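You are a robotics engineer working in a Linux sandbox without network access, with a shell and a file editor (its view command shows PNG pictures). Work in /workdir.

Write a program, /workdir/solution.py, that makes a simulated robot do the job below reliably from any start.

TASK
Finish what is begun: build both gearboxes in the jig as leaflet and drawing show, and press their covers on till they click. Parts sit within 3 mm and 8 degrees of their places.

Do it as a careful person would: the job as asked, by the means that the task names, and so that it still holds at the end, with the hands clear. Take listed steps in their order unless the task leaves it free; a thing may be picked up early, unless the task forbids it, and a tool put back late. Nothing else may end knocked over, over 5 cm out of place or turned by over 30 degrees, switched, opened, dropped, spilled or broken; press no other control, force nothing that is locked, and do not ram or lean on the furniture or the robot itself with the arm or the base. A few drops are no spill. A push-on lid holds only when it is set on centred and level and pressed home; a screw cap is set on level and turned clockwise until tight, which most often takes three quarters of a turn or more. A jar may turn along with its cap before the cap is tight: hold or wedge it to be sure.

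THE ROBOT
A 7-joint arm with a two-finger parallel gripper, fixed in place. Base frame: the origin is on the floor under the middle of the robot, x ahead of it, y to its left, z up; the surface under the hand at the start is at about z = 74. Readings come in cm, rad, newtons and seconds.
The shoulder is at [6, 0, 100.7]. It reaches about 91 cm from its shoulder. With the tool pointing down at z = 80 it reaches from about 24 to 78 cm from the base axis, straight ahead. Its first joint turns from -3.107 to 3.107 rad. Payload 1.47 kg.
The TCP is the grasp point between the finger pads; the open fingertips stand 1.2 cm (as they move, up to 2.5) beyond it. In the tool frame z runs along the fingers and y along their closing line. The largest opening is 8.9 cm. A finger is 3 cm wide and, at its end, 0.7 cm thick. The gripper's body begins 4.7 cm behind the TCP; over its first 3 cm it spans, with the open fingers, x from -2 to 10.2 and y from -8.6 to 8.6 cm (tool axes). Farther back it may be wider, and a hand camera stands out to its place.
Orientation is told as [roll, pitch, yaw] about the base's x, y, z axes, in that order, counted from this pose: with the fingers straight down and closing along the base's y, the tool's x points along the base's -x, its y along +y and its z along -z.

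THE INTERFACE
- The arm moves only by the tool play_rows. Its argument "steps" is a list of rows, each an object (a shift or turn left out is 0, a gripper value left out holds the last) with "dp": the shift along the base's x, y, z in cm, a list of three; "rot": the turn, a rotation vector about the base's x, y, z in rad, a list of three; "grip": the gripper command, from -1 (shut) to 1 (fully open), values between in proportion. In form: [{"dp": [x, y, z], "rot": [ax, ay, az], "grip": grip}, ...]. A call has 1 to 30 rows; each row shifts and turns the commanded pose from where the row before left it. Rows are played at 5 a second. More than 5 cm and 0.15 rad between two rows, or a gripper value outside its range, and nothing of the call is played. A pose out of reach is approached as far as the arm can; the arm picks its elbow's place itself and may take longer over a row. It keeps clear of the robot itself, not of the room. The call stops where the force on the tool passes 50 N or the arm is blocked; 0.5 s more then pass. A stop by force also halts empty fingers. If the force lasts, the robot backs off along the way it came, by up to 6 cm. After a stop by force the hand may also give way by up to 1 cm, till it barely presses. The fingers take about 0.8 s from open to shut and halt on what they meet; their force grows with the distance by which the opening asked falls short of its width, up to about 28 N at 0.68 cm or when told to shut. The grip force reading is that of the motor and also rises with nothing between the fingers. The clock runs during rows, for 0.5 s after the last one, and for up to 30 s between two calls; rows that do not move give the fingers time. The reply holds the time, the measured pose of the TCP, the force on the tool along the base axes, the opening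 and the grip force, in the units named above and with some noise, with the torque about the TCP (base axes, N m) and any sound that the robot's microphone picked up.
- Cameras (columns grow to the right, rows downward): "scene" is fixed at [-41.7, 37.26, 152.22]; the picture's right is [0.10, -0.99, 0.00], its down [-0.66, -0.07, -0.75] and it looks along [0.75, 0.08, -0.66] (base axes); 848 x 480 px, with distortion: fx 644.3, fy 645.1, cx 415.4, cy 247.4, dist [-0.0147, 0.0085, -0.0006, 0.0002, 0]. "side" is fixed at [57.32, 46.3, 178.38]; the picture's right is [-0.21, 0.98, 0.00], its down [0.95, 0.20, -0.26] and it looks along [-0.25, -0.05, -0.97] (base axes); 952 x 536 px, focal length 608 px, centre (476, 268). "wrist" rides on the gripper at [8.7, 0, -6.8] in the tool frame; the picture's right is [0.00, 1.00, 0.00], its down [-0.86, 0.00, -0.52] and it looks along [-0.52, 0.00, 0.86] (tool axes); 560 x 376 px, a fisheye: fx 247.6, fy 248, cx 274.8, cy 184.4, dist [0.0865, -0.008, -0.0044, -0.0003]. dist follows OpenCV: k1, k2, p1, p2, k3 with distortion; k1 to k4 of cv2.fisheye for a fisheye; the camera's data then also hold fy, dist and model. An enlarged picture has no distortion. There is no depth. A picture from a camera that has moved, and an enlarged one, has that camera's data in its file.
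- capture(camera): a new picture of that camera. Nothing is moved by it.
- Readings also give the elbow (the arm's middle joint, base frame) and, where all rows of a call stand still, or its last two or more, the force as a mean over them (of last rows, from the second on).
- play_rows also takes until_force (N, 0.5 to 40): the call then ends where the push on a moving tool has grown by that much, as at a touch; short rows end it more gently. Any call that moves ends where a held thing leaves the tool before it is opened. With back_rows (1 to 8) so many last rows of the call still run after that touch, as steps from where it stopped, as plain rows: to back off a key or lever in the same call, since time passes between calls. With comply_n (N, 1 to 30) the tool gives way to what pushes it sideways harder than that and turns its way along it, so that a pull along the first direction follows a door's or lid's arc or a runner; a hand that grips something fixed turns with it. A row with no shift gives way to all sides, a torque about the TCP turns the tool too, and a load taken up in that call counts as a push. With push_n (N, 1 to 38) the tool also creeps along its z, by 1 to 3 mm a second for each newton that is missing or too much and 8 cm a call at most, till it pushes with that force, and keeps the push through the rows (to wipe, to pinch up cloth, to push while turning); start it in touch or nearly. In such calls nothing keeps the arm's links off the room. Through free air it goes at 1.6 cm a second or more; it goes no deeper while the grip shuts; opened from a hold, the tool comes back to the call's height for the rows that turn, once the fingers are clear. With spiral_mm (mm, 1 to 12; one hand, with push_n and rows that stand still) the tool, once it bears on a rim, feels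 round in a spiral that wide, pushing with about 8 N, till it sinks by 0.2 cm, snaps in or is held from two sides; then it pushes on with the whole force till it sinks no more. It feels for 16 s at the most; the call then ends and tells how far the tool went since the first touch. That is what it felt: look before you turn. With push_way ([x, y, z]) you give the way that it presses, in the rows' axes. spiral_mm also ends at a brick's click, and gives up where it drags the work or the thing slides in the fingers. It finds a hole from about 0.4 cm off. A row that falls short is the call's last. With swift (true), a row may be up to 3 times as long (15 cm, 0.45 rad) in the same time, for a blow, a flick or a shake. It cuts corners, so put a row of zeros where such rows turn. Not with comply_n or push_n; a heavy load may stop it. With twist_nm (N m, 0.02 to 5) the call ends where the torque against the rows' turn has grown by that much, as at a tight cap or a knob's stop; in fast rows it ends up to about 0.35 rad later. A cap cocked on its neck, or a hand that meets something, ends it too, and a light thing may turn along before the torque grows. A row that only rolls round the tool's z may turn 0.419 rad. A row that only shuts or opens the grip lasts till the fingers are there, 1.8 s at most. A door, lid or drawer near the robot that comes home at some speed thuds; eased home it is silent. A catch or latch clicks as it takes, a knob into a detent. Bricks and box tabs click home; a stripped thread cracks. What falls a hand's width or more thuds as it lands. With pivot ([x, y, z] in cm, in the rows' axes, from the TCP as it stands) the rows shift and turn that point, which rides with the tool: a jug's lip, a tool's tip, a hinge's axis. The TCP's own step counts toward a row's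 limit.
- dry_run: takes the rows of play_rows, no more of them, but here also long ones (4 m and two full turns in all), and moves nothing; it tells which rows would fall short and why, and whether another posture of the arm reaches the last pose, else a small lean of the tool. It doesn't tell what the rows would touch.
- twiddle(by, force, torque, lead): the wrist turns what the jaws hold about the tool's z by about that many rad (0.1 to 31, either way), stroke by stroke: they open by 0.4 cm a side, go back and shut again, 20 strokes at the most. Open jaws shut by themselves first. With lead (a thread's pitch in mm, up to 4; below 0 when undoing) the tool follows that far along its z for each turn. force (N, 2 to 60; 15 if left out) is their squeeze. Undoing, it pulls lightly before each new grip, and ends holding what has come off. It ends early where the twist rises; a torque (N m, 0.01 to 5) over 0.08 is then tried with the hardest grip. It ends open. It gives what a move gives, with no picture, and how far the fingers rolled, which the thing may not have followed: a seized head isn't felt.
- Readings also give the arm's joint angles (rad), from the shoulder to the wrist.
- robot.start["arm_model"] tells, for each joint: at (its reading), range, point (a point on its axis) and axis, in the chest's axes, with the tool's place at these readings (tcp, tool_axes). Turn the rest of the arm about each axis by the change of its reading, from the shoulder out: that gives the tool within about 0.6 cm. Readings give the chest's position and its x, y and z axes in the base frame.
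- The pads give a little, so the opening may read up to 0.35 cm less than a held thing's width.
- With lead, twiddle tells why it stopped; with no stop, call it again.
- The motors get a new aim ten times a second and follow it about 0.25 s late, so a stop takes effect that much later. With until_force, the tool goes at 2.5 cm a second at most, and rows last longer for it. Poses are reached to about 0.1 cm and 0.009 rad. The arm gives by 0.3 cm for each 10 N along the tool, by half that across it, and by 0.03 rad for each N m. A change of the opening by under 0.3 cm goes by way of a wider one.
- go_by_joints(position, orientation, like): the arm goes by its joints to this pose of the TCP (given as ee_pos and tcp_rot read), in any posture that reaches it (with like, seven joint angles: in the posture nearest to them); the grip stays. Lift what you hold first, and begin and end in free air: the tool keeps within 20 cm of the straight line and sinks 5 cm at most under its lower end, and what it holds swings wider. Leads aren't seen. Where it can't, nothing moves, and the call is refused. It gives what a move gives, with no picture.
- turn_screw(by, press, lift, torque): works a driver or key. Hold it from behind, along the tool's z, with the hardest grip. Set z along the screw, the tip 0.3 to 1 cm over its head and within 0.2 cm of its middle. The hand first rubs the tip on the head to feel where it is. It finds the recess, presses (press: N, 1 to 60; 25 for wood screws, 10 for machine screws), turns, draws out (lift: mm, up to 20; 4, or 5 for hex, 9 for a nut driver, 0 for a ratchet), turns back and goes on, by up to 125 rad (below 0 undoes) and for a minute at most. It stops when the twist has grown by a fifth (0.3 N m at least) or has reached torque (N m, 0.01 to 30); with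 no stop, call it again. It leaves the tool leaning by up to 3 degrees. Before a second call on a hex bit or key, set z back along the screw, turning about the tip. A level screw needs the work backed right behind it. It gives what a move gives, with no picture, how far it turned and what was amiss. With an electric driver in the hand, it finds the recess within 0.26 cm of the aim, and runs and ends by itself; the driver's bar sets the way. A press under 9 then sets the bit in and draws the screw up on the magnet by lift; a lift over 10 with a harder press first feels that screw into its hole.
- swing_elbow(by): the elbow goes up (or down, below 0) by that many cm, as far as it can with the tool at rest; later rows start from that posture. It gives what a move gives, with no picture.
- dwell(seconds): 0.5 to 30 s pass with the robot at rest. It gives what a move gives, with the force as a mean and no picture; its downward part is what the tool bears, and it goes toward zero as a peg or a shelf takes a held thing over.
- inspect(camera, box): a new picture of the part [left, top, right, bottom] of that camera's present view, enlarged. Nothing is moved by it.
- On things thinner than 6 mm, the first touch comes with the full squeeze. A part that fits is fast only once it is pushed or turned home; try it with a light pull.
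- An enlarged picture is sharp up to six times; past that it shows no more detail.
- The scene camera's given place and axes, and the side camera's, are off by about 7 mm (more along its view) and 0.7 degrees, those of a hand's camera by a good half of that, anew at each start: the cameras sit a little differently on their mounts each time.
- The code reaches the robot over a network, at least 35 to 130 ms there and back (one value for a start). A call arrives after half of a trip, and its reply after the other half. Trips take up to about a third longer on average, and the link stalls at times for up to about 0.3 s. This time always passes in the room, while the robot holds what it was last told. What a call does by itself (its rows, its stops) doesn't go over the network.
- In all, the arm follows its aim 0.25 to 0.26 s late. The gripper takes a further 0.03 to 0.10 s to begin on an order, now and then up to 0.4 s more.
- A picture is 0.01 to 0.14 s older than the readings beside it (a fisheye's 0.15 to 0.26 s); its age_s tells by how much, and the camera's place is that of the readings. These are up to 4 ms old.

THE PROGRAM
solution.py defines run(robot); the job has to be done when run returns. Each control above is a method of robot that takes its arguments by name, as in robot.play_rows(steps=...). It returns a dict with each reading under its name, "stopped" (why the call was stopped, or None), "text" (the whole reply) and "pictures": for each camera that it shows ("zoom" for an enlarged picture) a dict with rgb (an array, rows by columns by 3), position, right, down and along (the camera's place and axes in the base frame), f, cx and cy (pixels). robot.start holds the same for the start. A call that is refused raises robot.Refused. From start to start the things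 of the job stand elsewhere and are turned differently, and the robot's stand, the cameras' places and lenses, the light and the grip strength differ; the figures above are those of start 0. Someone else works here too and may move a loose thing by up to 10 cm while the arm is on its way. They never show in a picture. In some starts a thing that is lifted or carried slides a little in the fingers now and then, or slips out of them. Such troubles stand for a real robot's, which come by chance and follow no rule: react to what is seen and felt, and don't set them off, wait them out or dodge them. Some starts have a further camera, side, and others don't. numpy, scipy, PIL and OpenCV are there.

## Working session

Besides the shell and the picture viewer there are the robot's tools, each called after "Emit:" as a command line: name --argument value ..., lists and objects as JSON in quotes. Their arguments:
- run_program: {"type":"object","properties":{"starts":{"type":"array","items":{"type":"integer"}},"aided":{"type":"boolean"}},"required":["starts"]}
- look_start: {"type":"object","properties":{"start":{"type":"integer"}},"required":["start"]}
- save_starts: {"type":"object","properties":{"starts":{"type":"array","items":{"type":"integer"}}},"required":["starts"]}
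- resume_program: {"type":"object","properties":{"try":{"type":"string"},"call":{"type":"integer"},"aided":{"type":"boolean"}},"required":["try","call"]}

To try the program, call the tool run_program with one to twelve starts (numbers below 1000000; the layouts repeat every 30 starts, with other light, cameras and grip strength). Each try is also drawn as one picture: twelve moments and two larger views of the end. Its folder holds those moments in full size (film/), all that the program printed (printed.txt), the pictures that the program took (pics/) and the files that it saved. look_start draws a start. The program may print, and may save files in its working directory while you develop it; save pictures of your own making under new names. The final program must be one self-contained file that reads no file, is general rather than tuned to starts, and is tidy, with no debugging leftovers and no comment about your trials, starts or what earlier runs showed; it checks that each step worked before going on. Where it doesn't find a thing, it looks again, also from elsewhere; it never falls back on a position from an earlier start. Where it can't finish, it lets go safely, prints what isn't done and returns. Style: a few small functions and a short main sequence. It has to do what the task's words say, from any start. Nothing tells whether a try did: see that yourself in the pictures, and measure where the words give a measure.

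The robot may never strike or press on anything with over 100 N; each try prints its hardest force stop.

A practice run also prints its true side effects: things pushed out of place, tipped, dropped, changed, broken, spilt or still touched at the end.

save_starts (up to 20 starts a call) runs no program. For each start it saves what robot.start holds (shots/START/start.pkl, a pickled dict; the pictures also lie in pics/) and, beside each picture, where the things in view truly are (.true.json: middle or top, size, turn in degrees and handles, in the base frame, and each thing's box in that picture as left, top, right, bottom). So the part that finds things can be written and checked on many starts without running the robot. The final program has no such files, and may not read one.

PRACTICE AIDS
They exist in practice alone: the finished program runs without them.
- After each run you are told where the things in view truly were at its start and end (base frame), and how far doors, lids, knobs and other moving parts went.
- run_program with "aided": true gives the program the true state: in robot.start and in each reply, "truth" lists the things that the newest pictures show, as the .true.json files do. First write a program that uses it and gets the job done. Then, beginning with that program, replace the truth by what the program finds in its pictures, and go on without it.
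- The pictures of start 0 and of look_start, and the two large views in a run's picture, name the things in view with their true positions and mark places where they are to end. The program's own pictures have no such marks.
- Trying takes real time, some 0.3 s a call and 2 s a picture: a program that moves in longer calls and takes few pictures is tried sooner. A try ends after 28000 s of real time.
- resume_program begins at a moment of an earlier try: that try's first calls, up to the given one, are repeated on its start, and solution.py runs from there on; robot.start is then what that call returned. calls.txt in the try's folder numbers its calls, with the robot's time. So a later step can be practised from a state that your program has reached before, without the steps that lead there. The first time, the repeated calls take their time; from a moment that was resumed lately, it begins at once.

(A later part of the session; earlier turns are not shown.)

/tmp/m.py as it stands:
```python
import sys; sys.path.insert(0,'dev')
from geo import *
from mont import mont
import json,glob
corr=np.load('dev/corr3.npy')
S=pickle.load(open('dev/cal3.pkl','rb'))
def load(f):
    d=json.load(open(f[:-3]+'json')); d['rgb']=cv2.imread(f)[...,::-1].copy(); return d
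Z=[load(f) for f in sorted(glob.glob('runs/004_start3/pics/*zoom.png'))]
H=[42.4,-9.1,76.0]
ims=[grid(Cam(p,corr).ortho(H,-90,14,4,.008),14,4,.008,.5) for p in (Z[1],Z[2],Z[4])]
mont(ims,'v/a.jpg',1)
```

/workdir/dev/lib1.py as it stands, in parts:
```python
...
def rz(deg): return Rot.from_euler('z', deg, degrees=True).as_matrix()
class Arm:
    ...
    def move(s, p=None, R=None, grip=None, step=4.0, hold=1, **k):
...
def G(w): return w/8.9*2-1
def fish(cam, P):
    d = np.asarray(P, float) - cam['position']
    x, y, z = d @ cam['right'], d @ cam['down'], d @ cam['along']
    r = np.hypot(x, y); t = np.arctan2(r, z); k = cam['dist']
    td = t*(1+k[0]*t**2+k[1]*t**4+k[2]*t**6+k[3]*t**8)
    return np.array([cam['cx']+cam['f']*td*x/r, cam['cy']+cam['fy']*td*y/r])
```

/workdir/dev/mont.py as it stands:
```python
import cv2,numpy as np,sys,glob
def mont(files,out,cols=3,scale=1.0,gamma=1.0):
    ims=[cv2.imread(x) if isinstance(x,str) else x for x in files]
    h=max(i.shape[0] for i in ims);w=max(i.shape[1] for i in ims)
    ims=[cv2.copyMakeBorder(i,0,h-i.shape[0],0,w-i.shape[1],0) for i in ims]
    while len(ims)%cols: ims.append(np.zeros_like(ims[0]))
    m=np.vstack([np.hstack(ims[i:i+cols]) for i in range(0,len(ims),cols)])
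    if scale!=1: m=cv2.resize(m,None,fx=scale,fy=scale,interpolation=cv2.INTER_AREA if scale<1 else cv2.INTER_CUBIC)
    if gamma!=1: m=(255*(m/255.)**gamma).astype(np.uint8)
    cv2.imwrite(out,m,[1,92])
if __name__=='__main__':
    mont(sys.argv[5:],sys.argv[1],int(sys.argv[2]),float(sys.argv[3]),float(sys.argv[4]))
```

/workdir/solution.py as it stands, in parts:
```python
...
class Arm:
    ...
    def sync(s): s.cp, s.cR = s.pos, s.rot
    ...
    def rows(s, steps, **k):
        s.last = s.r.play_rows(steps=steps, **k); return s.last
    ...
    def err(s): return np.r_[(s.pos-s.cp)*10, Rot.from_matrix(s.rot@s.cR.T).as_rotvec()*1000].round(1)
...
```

```bash
cd /workdir; cat $(ls -d runs/* | tail -1)/log.txt
```

```text
ff [-0.7  0.1 -0.7 -0.   2.  -5.2] [-0.5  0.2 -0.5 -2.  -0.1 -1.2] [-0.5  0.2 -0.4 -2.  -0.  -3.2]
ff [-0.3 -0.3  0.2  3.6  0.6 -2.1] [-0.8 -0.6  0.4  4.   1.5 -2.1] [-0.8 -0.7  0.4  3.6  0.6 -2.1]
ff [-0.9 -0.3 -0.6  2.  -2.   1.5] [-0.7 -0.4  0.5  2.  -2.   1.5] [-0.3 -0.4  0.9  2.  -2.   1.5]
ff [-0.8 -0.7  0.2 -1.9 -0.5 -0.1] [-0.  -0.4  0.7 -1.9 -0.5 -2.1] [-0.1 -0.1  0.4  0.   0.  -2.1]
ff [-0.5  0.2  0.  -0.3 -2.8 -1.2] [-0.6 -0.2  0.4 -0.3 -2.8 -1.2] [-0.7 -0.2  0.3 -0.3 -2.8 -1.2]
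ff [-1.   0.7 -0.2 -3.7 -6.  -0.8] [-0.6  0.  -0.1 -3.8 -2.3 -2.8] [-0.6  0.   0.1 -3.8 -2.3 -2.8]
ff [-0.9  0.4  0.1 -2.   0.1  2.1] [-0.9  1.  -0.4  0.   0.   2.1] [-0.8  1.  -0.1 -2.1 -1.9  2.1]
ff [-1.1  0.7 -0.9  0.   0.  -3.1] [-0.5  0.4 -0.2 -0.6  0.8 -2.1] [-0.4  0.4 -0.1 -1.6 -1.1 -2.1]
ramp 0 [-0.9  0.3  0.3  4.  -2.   0. ] [1.244, -0.489, -1.473, 2.468, -0.67, 0.846, -2.875]
ramp 0 [-1.3  0.3  0.3  4.  -2.   0. ] [1.244, -0.489, -1.473, 2.468, -0.67, 0.846, -2.875]
ramp 0 [-0.4  0.2 -0.4  2.  -2.   0. ] [1.262, -0.511, -1.487, 2.461, -0.696, 0.859, -2.855]
ramp 0 [-0.8  0.2 -0.5  4.  -2.   0. ] [1.262, -0.511, -1.487, 2.461, -0.696, 0.859, -2.855]
ramp 0 [-1.3  0.2 -0.5  4.  -2.   0. ] [1.262, -0.511, -1.487, 2.461, -0.696, 0.859, -2.855]
ramp 0 [-0.3  0.4 -0.3  2.  -2.  -2. ] [1.271, -0.51, -1.494, 2.457, -0.695, 0.859, -2.855]
ramp 0 [-0.7  0.6 -0.3  4.  -2.   0. ] [1.271, -0.51, -1.492, 2.457, -0.695, 0.859, -2.855]
ramp 0 [-1.1  0.6 -0.3  4.  -2.   0. ] [1.271, -0.51, -1.492, 2.457, -0.695, 0.859, -2.855]
ramp 0 [-1.5  0.6 -0.3  4.  -2.   0. ] [1.271, -0.51, -1.492, 2.457, -0.695, 0.859, -2.855]
ramp 0 [-1.1 -0.1 -0.3  4.  -2.   0. ] [1.276, -0.51, -1.499, 2.454, -0.693, 0.859, -2.857]
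ramp 1 [-0.5  0.5 -0.2  2.  -2.   0. ] [1.279, -0.508, -1.499, 2.452, -0.693, 0.859, -2.855]
ramp 1 [-0.4  0.1 -0.1  4.  -2.   0. ] [1.279, -0.508, -1.499, 2.452, -0.693, 0.859, -2.855]
ramp 1 [-0.5 -0.2 -0.2  4.  -2.   0. ] [1.279, -0.508, -1.499, 2.452, -0.693, 0.859, -2.855]
ramp 1 [-0.9  0.8 -0.1  2.  -2.   0. ] [1.278, -0.508, -1.496, 2.456, -0.693, 0.857, -2.852]
ramp 1 [-0.9  0.4 -0.1  4.  -2.   0. ] [1.278, -0.508, -1.496, 2.456, -0.693, 0.859, -2.852]
ramp 1 [-0.4  0.8 -0.4  2.  -2.   0. ] [1.281, -0.508, -1.497, 2.454, -0.691, 0.857, -2.85]
ramp 1 [-0.4  0.3 -0.3  4.  -2.   0. ] [1.281, -0.508, -1.497, 2.454, -0.691, 0.857, -2.85]
ramp 1 [-0.5 -0.1 -0.3  4.  -2.   0. ] [1.281, -0.508, -1.497, 2.454, -0.691, 0.857, -2.85]
ramp 1 [-0.9  0.8 -0.3  2.  -2.   0. ] [1.279, -0.506, -1.492, 2.457, -0.691, 0.857, -2.847]
ramp 1 [-0.9  0.3 -0.2  4.  -2.   0. ] [1.279, -0.506, -1.492, 2.457, -0.691, 0.857, -2.847]
ramp 2 [-0.9  0.4 -0.7  4.  -2.   0. ] [1.279, -0.506, -1.492, 2.457, -0.691, 0.857, -2.847]
ramp 2 [-1.   0.4  0.1  4.  -2.   0. ] [1.276, -0.508, -1.487, 2.457, -0.689, 0.86, -2.848]
ramp 2 [-1.   0.3 -0.3  4.  -2.   0. ] [1.276, -0.508, -1.487, 2.456, -0.689, 0.86, -2.848]
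ramp 2 [-1.   0.4 -0.7  4.  -2.   0. ] [1.276, -0.508, -1.487, 2.456, -0.689, 0.86, -2.848]
ramp 2 [-0.8  0.5 -0.3  4.  -2.   0. ] [1.272, -0.51, -1.482, 2.456, -0.689, 0.864, -2.848]
ramp 2 [-0.9  0.4 -0.7  4.  -2.   0. ] [1.272, -0.51, -1.482, 2.456, -0.689, 0.864, -2.848]
ramp 2 [-0.8  0.4 -0.1  4.  -2.   0. ] [1.267, -0.51, -1.477, 2.456, -0.688, 0.866, -2.848]
ramp 2 [-0.9  0.3 -0.5  4.  -2.   0. ] [1.269, -0.51, -1.478, 2.454, -0.688, 0.867, -2.848]
ramp 2 [-0.9  0.3 -0.9  4.  -2.   0. ] [1.269, -0.51, -1.478, 2.456, -0.688, 0.867, -2.848]
ramp 2 [-1.   0.3 -0.3  4.  -2.   0. ] [1.264, -0.511, -1.473, 2.454, -0.686, 0.869, -2.848]
0.05 stopped in row 10: the force on the tool changed by as much as was asked; the commanded pose now lies on the row's line, as far along as the tool got [44.9, -22.0, 76.44] [0.0, 0.8, 0.2] 0.03 71.8
    [44.89, -21.99, 76.44] [-0.1, 0.2, 0.5] [-0.1  0.1  0.  -2.   0.  -0. ]
time: 72.9
ee_pos: [44.89, -21.99, 76.44]
tcp_rot: [0.002, -0.004, -0.002]
ft_force: [-0.1, 0.2, 0.5]
mean force: [-0.07, -0.13, 0.65]
moment: [0.0, 0.05, -0.02]
grip_width: 0.03
grip_force: 21.0
joint angles: [1.435, -0.784, -1.937, 2.253, -1.035, 0.869, -2.948]
elbow: [7.81, -22.62, 119.89]
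joints allow a turn about the tool's z of: [6.283, -0.175]
chest position: [0.0, -0.02, 100.69]
chest axes: [[1.0, 0.0, 0.0], [0.0, 1.0, 0.0], [0.0, 0.0, 1.0]]
0.7 stopped in row 9: the force on the tool changed by as much as was asked; the commanded pose now lies on the row's line, as far along as the tool got [45.04, -22.0, 76.49] [-0.1, -0.4, 0.1] 0.83 76.9
    [45.03, -21.99, 76.49] [-1.0, -0.6, 0.8] [-0.1  0.1  0.   0.   0.   0. ]
2.2 stopped in row 9: the force on the tool changed by as much as was asked; the commanded pose now lies on the row's line, as far along as the tool got [45.01, -22.0, 76.53] [-0.3, -0.3, 0.4] 2.19 82.1
    [45.01, -21.99, 76.53] [0.7, -0.5, 0.0] [0.  0.1 0.  0.  0.  0. ]
3.0 stopped in row 10: the force on the tool changed by as much as was asked; the commanded pose now lies on the row's line, as far along as the tool got [45.0, -21.99, 76.49] [-0.1, -0.7, 0.4] 3.01 87.4
    [45.0, -21.98, 76.49] [0.9, -0.1, -0.7] [ 0.   0.1  0.  -0.  -2.  -0. ]
4.5 stopped in row 11: the force on the tool changed by as much as was asked; the commanded pose now lies on the row's line, as far along as the tool got [44.98, -22.0, 76.36] [0.6, -0.2, 0.5] 4.49 92.9
    [44.98, -22.0, 76.36] [-0.1, 0.0, 0.3] [ 0.  0.  0. -0. -2. -0.]
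8.9 stopped in row 14: the force on the tool changed by as much as was asked; the commanded pose now lies on the row's line, as far along as the tool got [44.99, -21.93, 75.94] [-1.2, -1.0, 0.5] 8.88 99.1
    [44.99, -21.93, 75.94] [-0.8, 0.5, -0.2] [ 0.  0.  0. -2.  0. -0.]
```

```bash
cd /workdir; cat > /tmp/m3.py <<'E'
exec(open('/tmp/m.py').read().split('H=[')[0])
for s in S[0:14:2]+S[14:21]+S[35:]:
    r=s['read']; print(s['tag'],r['time'],r['ee_pos'],np.degrees(r['tcp_rot']).round(),r['joint angles'],r['elbow'],r["joints allow a turn about the tool's z of"])
mont([(255*(S[i]['pic']['rgb'][...,::-1]/255.)**.6).astype(np.uint8) for i in (15,16,17,18,19,20)],'v/a.jpg',3)
E
python3 /tmp/m3.py
```

```text
tray 3.5 [50.13, 12.3, 86.46] [-0.  0.  0.] [1.319, 0.209, -1.072, 2.229, 0.25, 0.827, -3.053] [12.72, 7.15, 128.85] [6.283, 0.0]
tray 5.3 [52.1, 12.25, 81.18] [0. 0. 0.] [0.791, 0.302, -0.538, 2.199, 0.241, 0.695, -3.056] [17.07, 7.33, 127.46] [6.283, 0.0]
tray 8.2 [49.06, 14.04, 85.52] [-0. -0. 60.] [-1.033, 1.222, 1.677, 2.164, -1.223, 1.459, -3.06] [24.5, -20.84, 111.42] [6.283, 0.0]
tray 12.6 [49.03, 10.54, 85.38] [ -0.  -0. -60.] [-1.159, 0.949, 1.593, 2.217, -1.04, 1.23, -1.119] [20.32, -19.41, 117.72] [4.712, -2.094]
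tray 14.7 [48.17, 10.38, 85.39] [  0.   0. -90.] [-1.203, 0.857, 1.592, 2.264, -0.977, 1.148, -0.632] [18.96, -18.76, 119.75] [4.189, -2.618]
tray 18.4 [49.35, 12.26, 86.77] [-0. 20. -0.] [-0.869, 1.18, 1.573, 1.826, -0.911, 1.686, -2.197] [27.65, -17.18, 111.79] [5.934, -1.047]
tray 20.6 [46.03, 12.32, 86.21] [  0. -10.   0.] [-1.257, 1.148, 1.761, 2.423, -1.318, 1.307, -1.941] [18.87, -23.35, 113.96] [5.585, -1.047]
jig 23.1 [48.6, -9.01, 85.09] [-0. -0.  0.] [-1.6, 1.253, 1.7, 2.225, -1.243, 1.477, -2.515] [10.37, -27.47, 110.41] [6.283, -0.524]
jig 26.0 [46.18, -11.83, 84.92] [  0.  -0. -60.] [-1.745, 1.147, 1.686, 2.295, -1.178, 1.375, -1.555] [6.66, -26.77, 113.15] [5.411, -1.571]
jig 28.1 [44.61, -11.15, 84.94] [  0.   0. -90.] [-1.808, 1.08, 1.702, 2.36, -1.131, 1.311, -1.042] [5.25, -26.26, 114.8] [4.712, -2.094]
jig 32.1 [45.36, -7.81, 85.02] [-0. -0. 39.] [-1.56, 1.765, 1.897, 2.33, -1.492, 1.937, -3.067] [11.16, -29.2, 96.72] [6.109, 0.0]
jig 33.0 [45.35, -7.79, 85.04] [-0. -0. 39.] [-1.508, 1.897, 1.957, 2.328, -1.562, 2.068, -3.058] [12.7, -28.1, 93.04] [6.109, 0.0]
jig 35.2 [52.6, -9.15, 84.9] [-0.  0.  0.] [-1.374, 1.71, 1.878, 2.059, -1.55, 1.913, -2.482] [16.72, -27.52, 98.0] [5.585, -0.524]
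jig 37.1 [44.79, -9.09, 85.47] [ 0. 20. -0.] [-1.356, 1.651, 1.871, 2.0, -1.274, 2.142, -2.393] [17.25, -27.36, 99.89] [6.109, -0.698]
motor 58.2 [56.98, 0.22, 82.87] [ 0.  0. -0.] [-1.119, 1.67, 1.806, 1.946, -1.58, 1.826, -2.325] [23.51, -24.2, 99.03] [5.411, -0.698]
motor 61.3 [51.34, -0.73, 82.73] [  0.   0. -60.] [-1.285, 1.707, 1.81, 2.164, -1.552, 1.843, -1.227] [19.08, -26.57, 98.23] [4.189, -1.745]
motor 64.9 [50.9, 0.14, 82.85] [ 0. -0. 35.] [-1.274, 1.716, 1.817, 2.178, -1.55, 1.854, -2.868] [19.25, -26.4, 97.6] [5.934, -0.175]
rack 68.0 [45.8, -33.74, 82.39] [ 0.  0. -0.] [-1.794, 1.684, 1.805, 1.899, -1.6, 1.831, -3.053] [4.32, -29.77, 98.78] [6.109, 0.0]
rack 70.8 [40.47, -34.8, 82.27] [ -0.  -0. -60.] [-1.962, 1.717, 1.813, 2.032, -1.604, 1.854, -2.049] [-0.18, -28.88, 97.65] [5.061, -0.873]
rack 73.1 [40.1, -34.34, 82.18] [-0.  0. -1.] [-1.974, 1.717, 1.81, 2.053, -1.597, 1.854, -3.06] [-1.13, -28.5, 97.56] [6.109, 0.0]
cover 75.3 [38.26, -15.32, 82.56] [-0. -0. -0.] [-1.983, 1.676, 1.799, 2.503, -1.454, 1.792, -2.618] [-1.1, -28.67, 99.11] [5.76, -0.349]
cover 78.2 [32.65, -16.38, 82.48] [  0.  -0. -60.] [-2.227, 1.677, 1.812, 2.649, -1.41, 1.775, -1.674] [-7.41, -26.29, 99.19] [5.411, -1.396]
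cover 81.1 [32.31, -15.45, 82.55] [ 0.  0. 23.] [-2.107, 2.054, 1.888, 2.66, -1.534, 2.143, -3.063] [-3.45, -25.29, 88.63] [6.109, 0.0]
```

View /workdir/v/a.jpg

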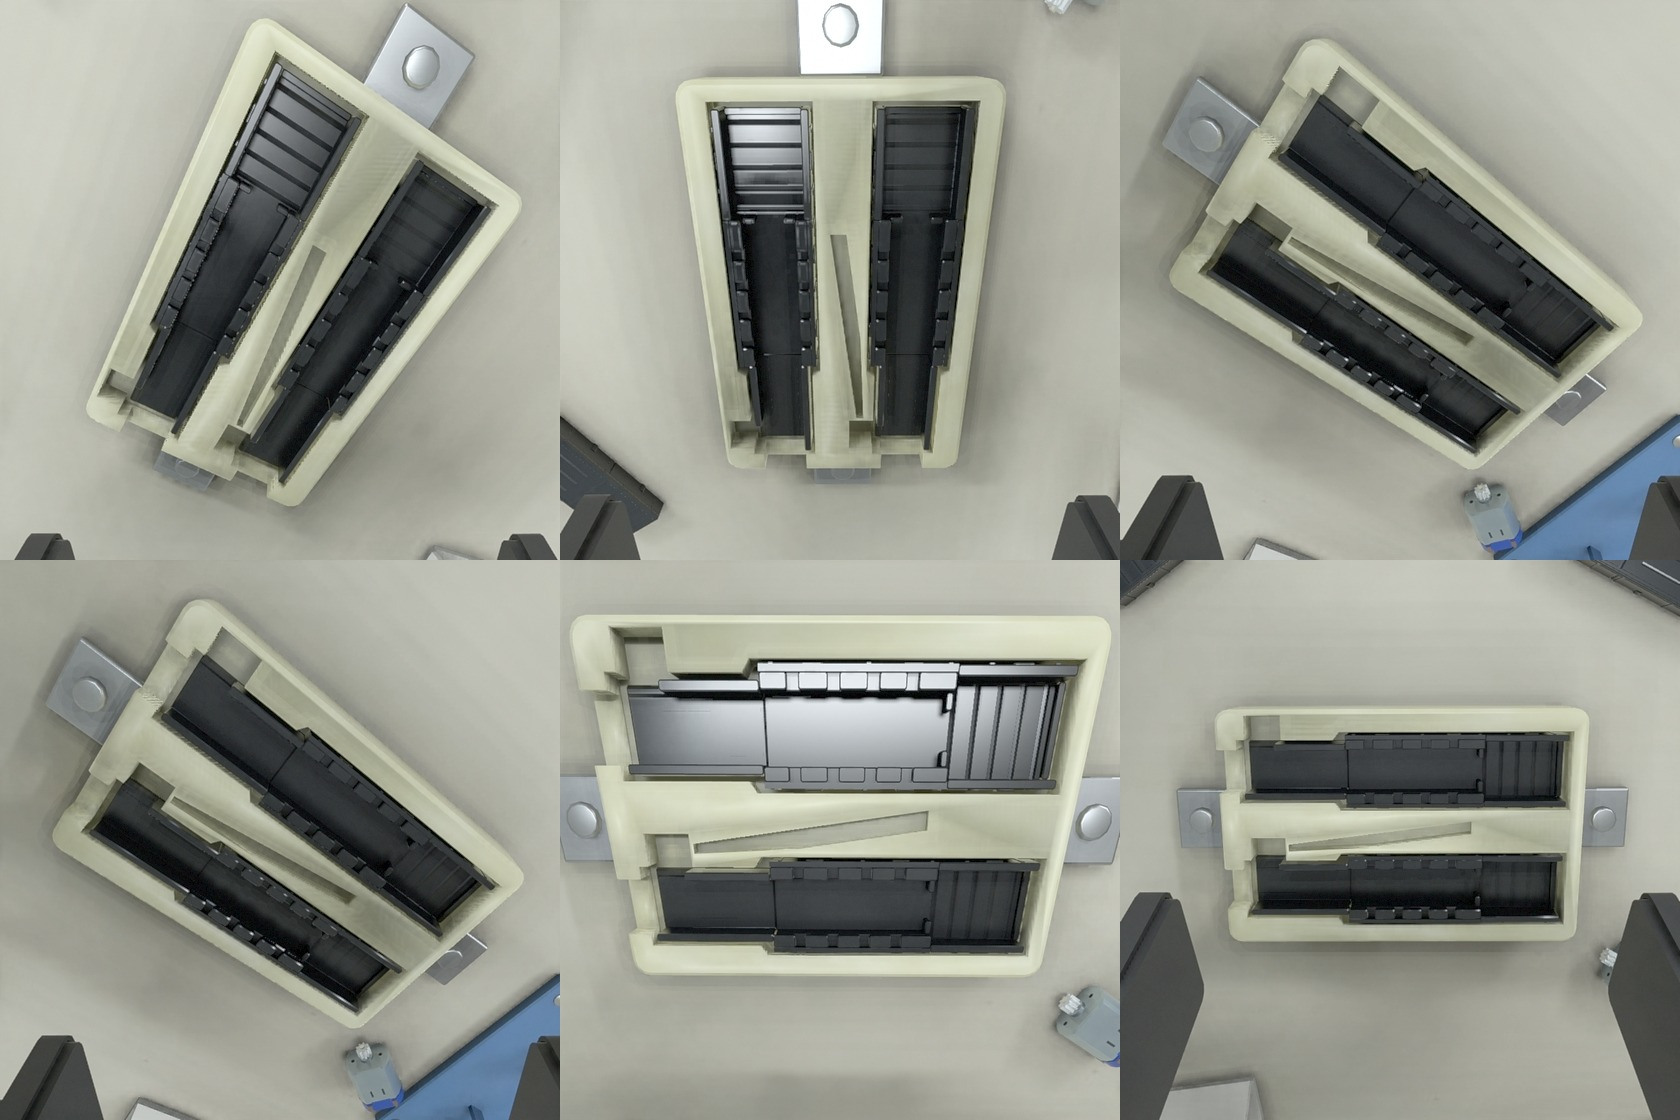

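```bash
cd /workdir; cat dev/lib1.py > solution.py; cat >> solution.py <<'E'
def run(robot):
    a = Arm(robot); out=open('log.txt','w'); shots=[]
    def P(*x): print(*x,file=out,flush=True)
    cam0 = robot.start['pictures']['wrist']
    def look(tag, X, w):
        R = a.rot; cam = dict(cam0)
        cam['position'] = a.pos + R @ (cam0['position'] - robot.start['ee_pos'])
        for k in ('right','down','along'): cam[k] = R @ cam0[k]
        u, v = fish(cam, X)
        box = [max(0,int(u-w/2)), max(0,int(v-w/2)), min(560,int(u+w/2)), min(376,int(v+w/2))]
        r = robot.inspect(camera='wrist', box=box)
        shots.append(dict(tag=tag, pic=r['pictures']['zoom'], read={k:v for k,v in a.last.items() if k not in('pictures',)}))
        pickle.dump(shots, open('shots.pkl','wb'))
        return r
    def exact(p, R):
        p=np.array(p,float); a.move(p+[0,0,0.5], R); bias=a.pos-a.cp
        for i in range(4):
            a.move(p-bias, step=0.25)
            e=a.pos-p
            if np.abs(e).max()<0.035: break
            bias=bias+e*0.8; a.move(a.cp+[0,0,.25],hold=0)
        P('   exact',i,(a.pos-p).round(2))
    def pick(p, yaw, w0, w1):
        a.move([p[0],p[1],82], rz(yaw), grip=G(w0), hold=0); exact(p, rz(yaw))
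        a.move(grip=G(w1), hold=5); P('  grip', a.last['grip_width'], a.last['grip_force'], a.last['ft_force'])
        a.move(a.cp+[0,0,1],step=.5,hold=0); a.move([a.cp[0],a.cp[1],82]); P('  lifted', a.last['grip_width'], a.last['grip_force'])
        look('held', a.pos+[0,0,-2.3], 80)
    def place(p, yaw, w):
        a.move([p[0],p[1],82], rz(yaw), hold=0); exact(p, rz(yaw)); P('  at', a.last['ft_force'], a.last['grip_width'])
        look('at', a.pos+[0,0,-2.3], 80)
        a.move(grip=G(w), hold=4); a.move([p[0],p[1],83]); 
        r=look('after', [p[0],p[1],76], 100)
        for t in r.get('truth',[]):
            if abs(t['centre'][0]-H[0])<1.5 and abs(t['centre'][1]-H[1])<7: P('     ',t)
    H=np.array([42.4,-9.1])
    a.move([44.6,-5,82], rz(-90), grip=G(.05))
    a.move([44.6,-5,79.2]); r=a.move([44.6,-5,77],step=.1,until_force=3); P('jig top',r['ee_pos'][2]-2.44)
    a.move([44.6,-5,81],grip=G(2.2)); a.move([42.4,-9.1,81]); a.move([42.4,-9.1,79.2]); r=a.move([42.4,-9.1,77],step=.1,until_force=3); P('wall top',r['ee_pos'][2]-2.5)
    a.move([42.4,-9.1,82])
    d=np.array([np.cos(np.radians(126)),np.sin(np.radians(126))])
    P('motor'); pick([*(np.array([39.8,10.6])-.3*d),74.5+2.5],-234,3.2,1.4); place([42.4,-9.1+4.15,76.08+2.5],-90,2.6)
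    for name,y,u in [('crown',18.9,-1.73),('pawl',14.5,.23),('step',10.1,-.76),('cam',5.7,1.25)]:
        P(name); pick([45.54,y,75.6-.25+2.5],-90,3.0,1.8); place([42.4,-9.1-u,76.08+2.5],-90,2.7)
    d=np.array([np.cos(np.radians(-178)),np.sin(np.radians(-178))]); n=np.array([-d[1],d[0]])
    P('rack'); pick([*(np.array([39.9,-33.9])-.6*d+.26*n),74.35+2.48],-178,2.2,.2); place([42.4+.215,-9.1-3.71,76.08+2.48],-90,1.3)
    d=np.array([np.cos(np.radians(125)),np.sin(np.radians(125))])
    P('cover'); pick([*(np.array([32.2,-15.4])-.5*d),74.35+2.48],-235,4,1.8)
    a.move([42.4,-9.1+.5,82], rz(-90)); exact([42.4,-9.1+.5,76.35+2.48+.5], rz(-90)); look('at', a.pos+[0,0,-2.3], 180)
    r=a.move(a.cp-[0,0,1],step=.1,until_force=4); P(r['text'])
    r=a.move(a.cp-[0,0,1],step=.1,until_force=15); P(r['text']); look('at', a.pos+[0,0,-2.3], 180)
    a.move(grip=G(3.4),hold=3); a.move(a.cp+[0,0,4],grip=G(.05),hold=4); r=look('after',[*H,77],180); P([t for t in r['truth'] if 'cover' in t['name']])
    a.move([42.4,-9.1,80.2]); r=a.move(a.cp-[0,0,2],step=.1,until_force=30); P(r['text'])
    a.move(a.cp+[0,0,4]); r=look('after',[*H,77],180); P([t for t in r['truth'] if 'cover' in t['name']])
E
```

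```text
(no output)
```

Emit:
run_program --starts '[3]' --aided true

```text
start 3: the program ran to its end; ended at 228 s after 202 calls; force stops 0; side effects: none; picture: runs/007_start3/film.png
truly, at the start (base frame, cm): housing half middle [46.8, -9.1, 75.4], turned -90.0 degrees; can motor middle [39.8, 10.6, 74.8], turned 126.0 degrees; crown wheel middle [50.6, 18.9, 75.6], turned -90.0 degrees; stop pawl middle [50.6, 14.5, 75.5], turned -90.0 degrees; step wheel middle [50.6, 10.1, 75.6], turned -90.0 degrees; cam wheel middle [50.6, 5.7, 75.6], turned -90.0 degrees; slide rack middle [39.9, -33.9, 74.3], turned -178.0 degrees; housing half middle [42.4, -9.1, 75.4], turned -90.0 degrees; can motor middle [50.9, 0.2, 74.8], turned -122.0 degrees; crown wheel middle [45.6, 18.9, 75.6], turned -90.0 degrees; stop pawl middle [45.6, 14.5, 75.5], turned -90.0 degrees; step wheel middle [45.6, 10.1, 75.6], turned -90.0 degrees; cam wheel middle [45.6, 5.7, 75.6], turned -90.0 degrees; slide rack middle [34.3, -25.7, 74.3], turned 5.0 degrees; housing cover middle [32.2, -15.4, 74.5], turned 125.0 degrees; housing cover middle [35.7, 1.4, 74.5], turned 63.0 degrees
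truly, at the end (base frame, cm): housing half middle [46.8, -9.1, 75.4], turned -90.0 degrees; can motor middle [42.5, -5.2, 75.9], turned -91.0 degrees; crown wheel middle [50.6, 18.9, 75.6], turned -90.0 degrees; stop pawl middle [50.6, 14.5, 75.5], turned -90.0 degrees; step wheel middle [50.6, 10.1, 75.6], turned -90.0 degrees; cam wheel middle [50.6, 5.7, 75.6], turned -90.0 degrees; slide rack middle [39.9, -33.9, 74.3], turned -178.0 degrees; housing half middle [42.5, -9.0, 75.4], turned -90.0 degrees; can motor middle [50.9, 0.2, 74.8], turned -122.0 degrees; crown wheel middle [42.4, -7.4, 75.8], turned -90.0 degrees; stop pawl middle [45.6, 14.5, 75.5], turned -90.0 degrees; step wheel middle [42.4, -8.3, 75.8], turned -90.0 degrees; cam wheel middle [42.4, -10.3, 75.8], turned -90.0 degrees; slide rack middle [34.3, -25.7, 74.3], turned 5.0 degrees; housing cover middle [42.5, -9.0, 76.5], turned -90.0 degrees; housing cover middle [35.7, 1.4, 74.5], turned 63.0 degrees
```

```bash
cd /workdir; cat $(ls -d runs/* | tail -1)/log.txt | grep -v -E 'chest|joint|elbow|housing half'; python3 dev/mont.py v/a.jpg 6 0.55 0.6 $(ls $(ls -d runs/* | tail -1)/pics/*zoom.png)
```

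```text
jig top 76.0
wall top 76.02
motor
   exact 3 [-0.09 -0.08  0.16]
  grip 1.95 16.7 [-0.2, -0.4, -0.8]
  lifted 1.95 16.5
   exact 3 [ 0.01 -0.02  0.  ]
  at [0.6, 0.5, 0.2] 1.95
      {'name': 'can motor', 'centre': [42.4, -5.3, 75.9], 'size': [3.2, 1.9, 1.5], 'yaw': -91.0, 'tilt': 0, 'foot_top_z': [75.1, 76.6]}
crown
   exact 3 [0.03 0.06 0.17]
  grip 2.18 9.6 [0.8, 0.1, 0.7]
  lifted 2.18 9.6
   exact 3 [0.02 0.07 0.23]
  at [-0.5, 0.5, -0.1] 2.18
      {'name': 'can motor', 'centre': [42.4, -5.3, 75.9], 'size': [3.2, 1.9, 1.5], 'yaw': -91.0, 'tilt': 0, 'foot_top_z': [75.1, 76.6]}
      {'name': 'crown wheel', 'centre': [42.3, -7.4, 75.8], 'size': [1.4, 1.4, 2.2], 'yaw': -92.0, 'tilt': 90, 'foot_top_z': [75.1, 76.6]}
pawl
   exact 3 [0.02 0.06 0.29]
  grip 1.82 0.0 [0.2, 0.6, -0.1]
  lifted 1.82 0.1
   exact 1 [-0.02 -0.03 -0.01]
  at [-0.4, -0.1, 0.7] 1.82
      {'name': 'can motor', 'centre': [42.4, -5.3, 75.9], 'size': [3.2, 1.9, 1.5], 'yaw': -91.0, 'tilt': 0, 'foot_top_z': [75.1, 76.6]}
      {'name': 'crown wheel', 'centre': [42.3, -7.4, 75.8], 'size': [1.4, 1.4, 2.2], 'yaw': -92.0, 'tilt': 90, 'foot_top_z': [75.1, 76.6]}
step
   exact 3 [-0.06  0.01  0.21]
  grip 2.19 8.9 [0.4, -0.7, 0.3]
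  lifted 2.19 9.0
   exact 3 [-0.06 -0.03  0.14]
  at [0.0, 0.0, -1.0] 2.19
      {'name': 'can motor', 'centre': [42.4, -5.3, 75.9], 'size': [3.2, 1.9, 1.5], 'yaw': -91.0, 'tilt': 0, 'foot_top_z': [75.1, 76.6]}
      {'name': 'crown wheel', 'centre': [42.3, -7.4, 75.8], 'size': [1.4, 1.4, 2.2], 'yaw': -91.0, 'tilt': 90, 'foot_top_z': [75.0, 76.7]}
      {'name': 'step wheel', 'centre': [42.3, -8.4, 75.8], 'size': [1.3, 1.3, 2.2], 'yaw': -90.0, 'tilt': 90, 'foot_top_z': [75.1, 76.6]}
cam
   exact 3 [0.01 0.07 0.24]
  grip 2.07 6.3 [0.0, -0.3, 0.2]
  lifted 2.07 6.1
   exact 3 [-0.09  0.03  0.29]
  at [-0.7, -0.9, -0.3] 2.07
      {'name': 'can motor', 'centre': [42.4, -5.3, 75.9], 'size': [3.2, 1.9, 1.5], 'yaw': -91.0, 'tilt': 0, 'foot_top_z': [75.1, 76.6]}
      {'name': 'crown wheel', 'centre': [42.3, -7.4, 75.8], 'size': [1.4, 1.4, 2.2], 'yaw': -92.0, 'tilt': 90, 'foot_top_z': [75.0, 76.7]}
      {'name': 'step wheel', 'centre': [42.3, -8.4, 75.8], 'size': [1.3, 1.3, 2.2], 'yaw': -90.0, 'tilt': 90, 'foot_top_z': [75.1, 76.6]}
      {'name': 'cam wheel', 'centre': [42.3, -10.4, 76.0], 'size': [1.4, 1.4, 2.2], 'yaw': -90.0, 'tilt': 97, 'foot_top_z': [75.1, 76.8]}
rack
   exact 3 [-0.05  0.09  0.26]
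  grip 0.25 0.0 [0.7, 0.4, 0.1]
  lifted 0.25 0.0
   exact 2 [0.03 0.03 0.  ]
  at [0.2, 0.4, -0.2] 0.25
      {'name': 'can motor', 'centre': [42.4, -5.3, 75.9], 'size': [3.2, 1.9, 1.5], 'yaw': -91.0, 'tilt': 0, 'foot_top_z': [75.1, 76.6]}
      {'name': 'crown wheel', 'centre': [42.3, -7.4, 75.8], 'size': [1.4, 1.4, 2.2], 'yaw': -92.0, 'tilt': 90, 'foot_top_z': [75.0, 76.7]}
      {'name': 'step wheel', 'centre': [42.3, -8.4, 75.8], 'size': [1.3, 1.3, 2.2], 'yaw': -90.0, 'tilt': 90, 'foot_top_z': [75.1, 76.6]}
      {'name': 'cam wheel', 'centre': [42.3, -10.4, 76.0], 'size': [1.4, 1.4, 2.2], 'yaw': -90.0, 'tilt': 97, 'foot_top_z': [75.1, 76.8]}
cover
   exact 3 [0.03 0.03 0.27]
  grip 2.61 24.8 [-0.1, -0.8, 0.8]
  lifted 2.61 25.4
   exact 3 [0.01 0.   0.22]
time: 216.7
ee_pos: [42.47, -8.67, 79.12]
tcp_rot: [0.0, 0.0, -1.571]
ft_force: [-1.0, -0.4, 1.1]
moment: [0.06, -0.03, -0.02]
grip_width: 2.61
grip_force: 24.2
stopped in row 8: the force on the tool changed by as much as was asked; the commanded pose now lies on the row's line, as far along as the tool got
time: 218.3
ee_pos: [42.47, -8.64, 79.11]
tcp_rot: [0.0, 0.0, -1.571]
ft_force: [-1.0, 0.3, 2.3]
moment: [0.05, 0.04, 0.01]
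grip_width: 2.61
grip_force: 24.3
stopped in row 5: the force on the tool changed by as much as was asked; the commanded pose now lies on the row's line, as far along as the tool got
[{'name': 'housing cover', 'centre': [42.4, -9.1, 76.5], 'size': [11.4, 2.6, 1.0], 'yaw': -90.0, 'tilt': 0, 'foot_top_z': [76.0, 77.0]}, {'name': 'housing cover', 'centre': [35.7, 1.4, 74.5], 'size': [11.4, 2.6, 1.0], 'yaw': 63.0, 'tilt': 0, 'foot_top_z': [74.0, 75.0]}]
time: 226.6
ee_pos: [42.48, -9.06, 79.43]
tcp_rot: [-0.002, 0.0, -1.571]
ft_force: [0.0, 0.4, 2.6]
moment: [-0.04, 0.03, 0.0]
grip_width: 0.0
grip_force: 22.2
stopped in row 15: the force on the tool changed by as much as was asked; the commanded pose now lies on the row's line, as far along as the tool got
[{'name': 'housing cover', 'centre': [42.5, -9.0, 76.5], 'size': [11.4, 2.6, 1.0], 'yaw': -90.0, 'tilt': 0, 'foot_top_z': [76.0, 77.0]}, {'name': 'housing cover', 'centre': [35.7, 1.4, 74.5], 'size': [11.4, 2.6, 1.0], 'yaw': 63.0, 'tilt': 0, 'foot_top_z': [74.0, 75.0]}]
```

View /workdir/v/a.jpg

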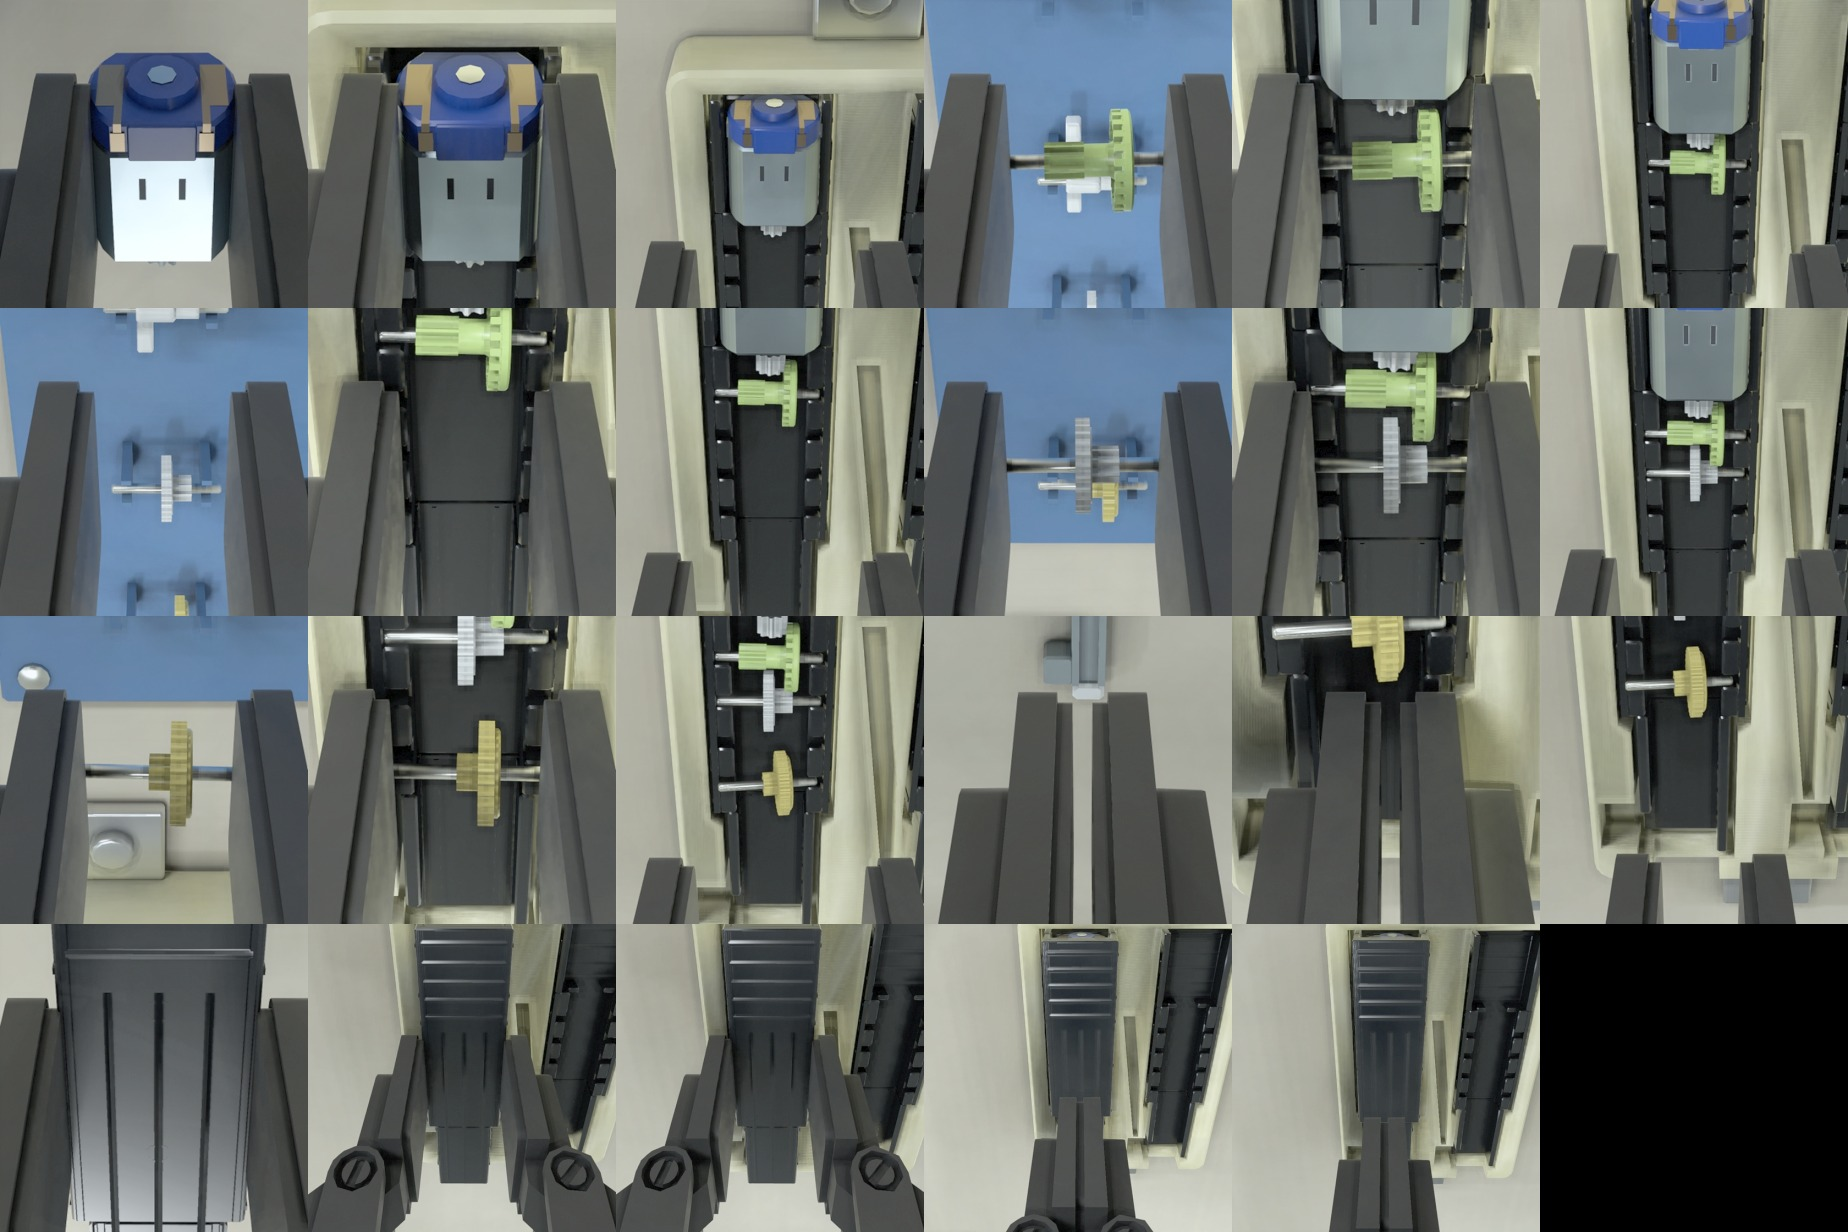

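```bash
cd /workdir; python3 - <<'E'
s=open('solution.py').read()
i=s.index("    def exact(p, R):"); j=s.index("    def pick(")
s=s[:i]+'''    def exact(p, R):
        p=np.array(p,float); a.move(p+[0,0,0.4], R); bias=a.pos-a.cp; L=[]
        for i in range(8):
            if i: 
                a.cp0=a.cp; d=p-bias-a.cp; a.cp=p-bias
                a.rows([dict(dp=(d+[0,0,.4]).tolist()),dict(dp=[0,0,-.4]),dict()])
            else: a.move(p-bias, step=0.5)
            e=a.pos-p; L.append((e*10).round(1).tolist())
            if np.abs(e).max()<0.031: break
            bias=bias+e/(i+1.3)
        P('   exact',L)
'''+s[j:]
i=s.index("    a.move([44.6,-5,82], rz(-90)"); j=s.index("    d=np.array([np.cos(np.radians(126))")
s=s[:i]+'''    a.move([44.6,-5,82], rz(-90), grip=G(.05))
    for st in (.4,.8,.25):
      L=[]
      for i in range(8):
        a.rows([dict(dp=[0,0,st]),dict(dp=[0,0,-st]),dict()]); L.append(a.err())
      P(st,np.mean(L,0),np.std(L,0),a.last['joint angles'])
'''+s[j:]
i=s.index("    a.move([42.4,-9.1,80.2])")
s=s[:i]+'''    def brief(r): P('  ', r['time'], r['ee_pos'], r['ft_force'], [l for l in r['text'].split('\\n') if l.split(':')[0] not in r], list(r)[8:])
    for du in (0,-4,4):
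      for f in (15,25,38):
        a.move([42.4,-9.1-du,80.2]); a.move([42.4,-9.1-du,79.7]); P(du,f); r=a.move(hold=8,push_n=f); brief(r); a.sync(); a.move(a.cp+[0,0,1.5])
    a.move(a.cp+[0,0,4]); r=look('after',[*H,77],180); P([t for t in r['truth'] if 'cover' in t['name']])
'''
s=s.replace("P(r['text'])","P(r['ee_pos'],r['ft_force'],r['text'].split('grip_force')[1])").replace("P('     ',t)","P('     ',t['name'],t['centre'],t['yaw'],t['tilt'])")
open('solution.py','w').write(s)
E
```

```text
(no output)
```

Emit:
run_program --starts '[3]' --aided true

```text
start 3: the program ran to its end; ended at 262 s after 214 calls; force stops 2, the hardest at 60 N; side effects: none; picture: runs/008_start3/film.png
truly, at the start (base frame, cm): housing half middle [46.8, -9.1, 75.4], turned -90.0 degrees; can motor middle [39.8, 10.6, 74.8], turned 126.0 degrees; crown wheel middle [50.6, 18.9, 75.6], turned -90.0 degrees; stop pawl middle [50.6, 14.5, 75.5], turned -90.0 degrees; step wheel middle [50.6, 10.1, 75.6], turned -90.0 degrees; cam wheel middle [50.6, 5.7, 75.6], turned -90.0 degrees; slide rack middle [39.9, -33.9, 74.3], turned -178.0 degrees; housing half middle [42.4, -9.1, 75.4], turned -90.0 degrees; can motor middle [50.9, 0.2, 74.8], turned -122.0 degrees; crown wheel middle [45.6, 18.9, 75.6], turned -90.0 degrees; stop pawl middle [45.6, 14.5, 75.5], turned -90.0 degrees; step wheel middle [45.6, 10.1, 75.6], turned -90.0 degrees; cam wheel middle [45.6, 5.7, 75.6], turned -90.0 degrees; slide rack middle [34.3, -25.7, 74.3], turned 5.0 degrees; housing cover middle [32.2, -15.4, 74.5], turned 125.0 degrees; housing cover middle [35.7, 1.4, 74.5], turned 63.0 degrees
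truly, at the end (base frame, cm): housing half middle [46.8, -9.1, 75.4], turned -90.0 degrees; can motor middle [42.4, -5.3, 75.9], turned -90.0 degrees; crown wheel middle [50.6, 18.9, 75.6], turned -90.0 degrees; stop pawl middle [50.6, 14.5, 75.5], turned -90.0 degrees; step wheel middle [50.6, 10.1, 75.6], turned -90.0 degrees; cam wheel middle [50.6, 5.7, 75.6], turned -90.0 degrees; slide rack middle [42.3, -13.8, 75.4], turned -90.0 degrees; housing half middle [42.4, -9.0, 75.4], turned -90.0 degrees; can motor middle [50.9, 0.2, 74.8], turned -122.0 degrees; crown wheel middle [42.4, -7.3, 75.8], turned -90.0 degrees; stop pawl middle [42.4, -9.3, 75.7], turned -90.0 degrees; step wheel middle [42.4, -8.3, 75.8], turned -90.0 degrees; cam wheel middle [42.5, -10.4, 75.8], turned -90.0 degrees; slide rack middle [34.3, -25.7, 74.3], turned 5.0 degrees; housing cover middle [42.4, -9.0, 76.5], turned -90.0 degrees; housing cover middle [35.7, 1.4, 74.5], turned 63.0 degrees
```

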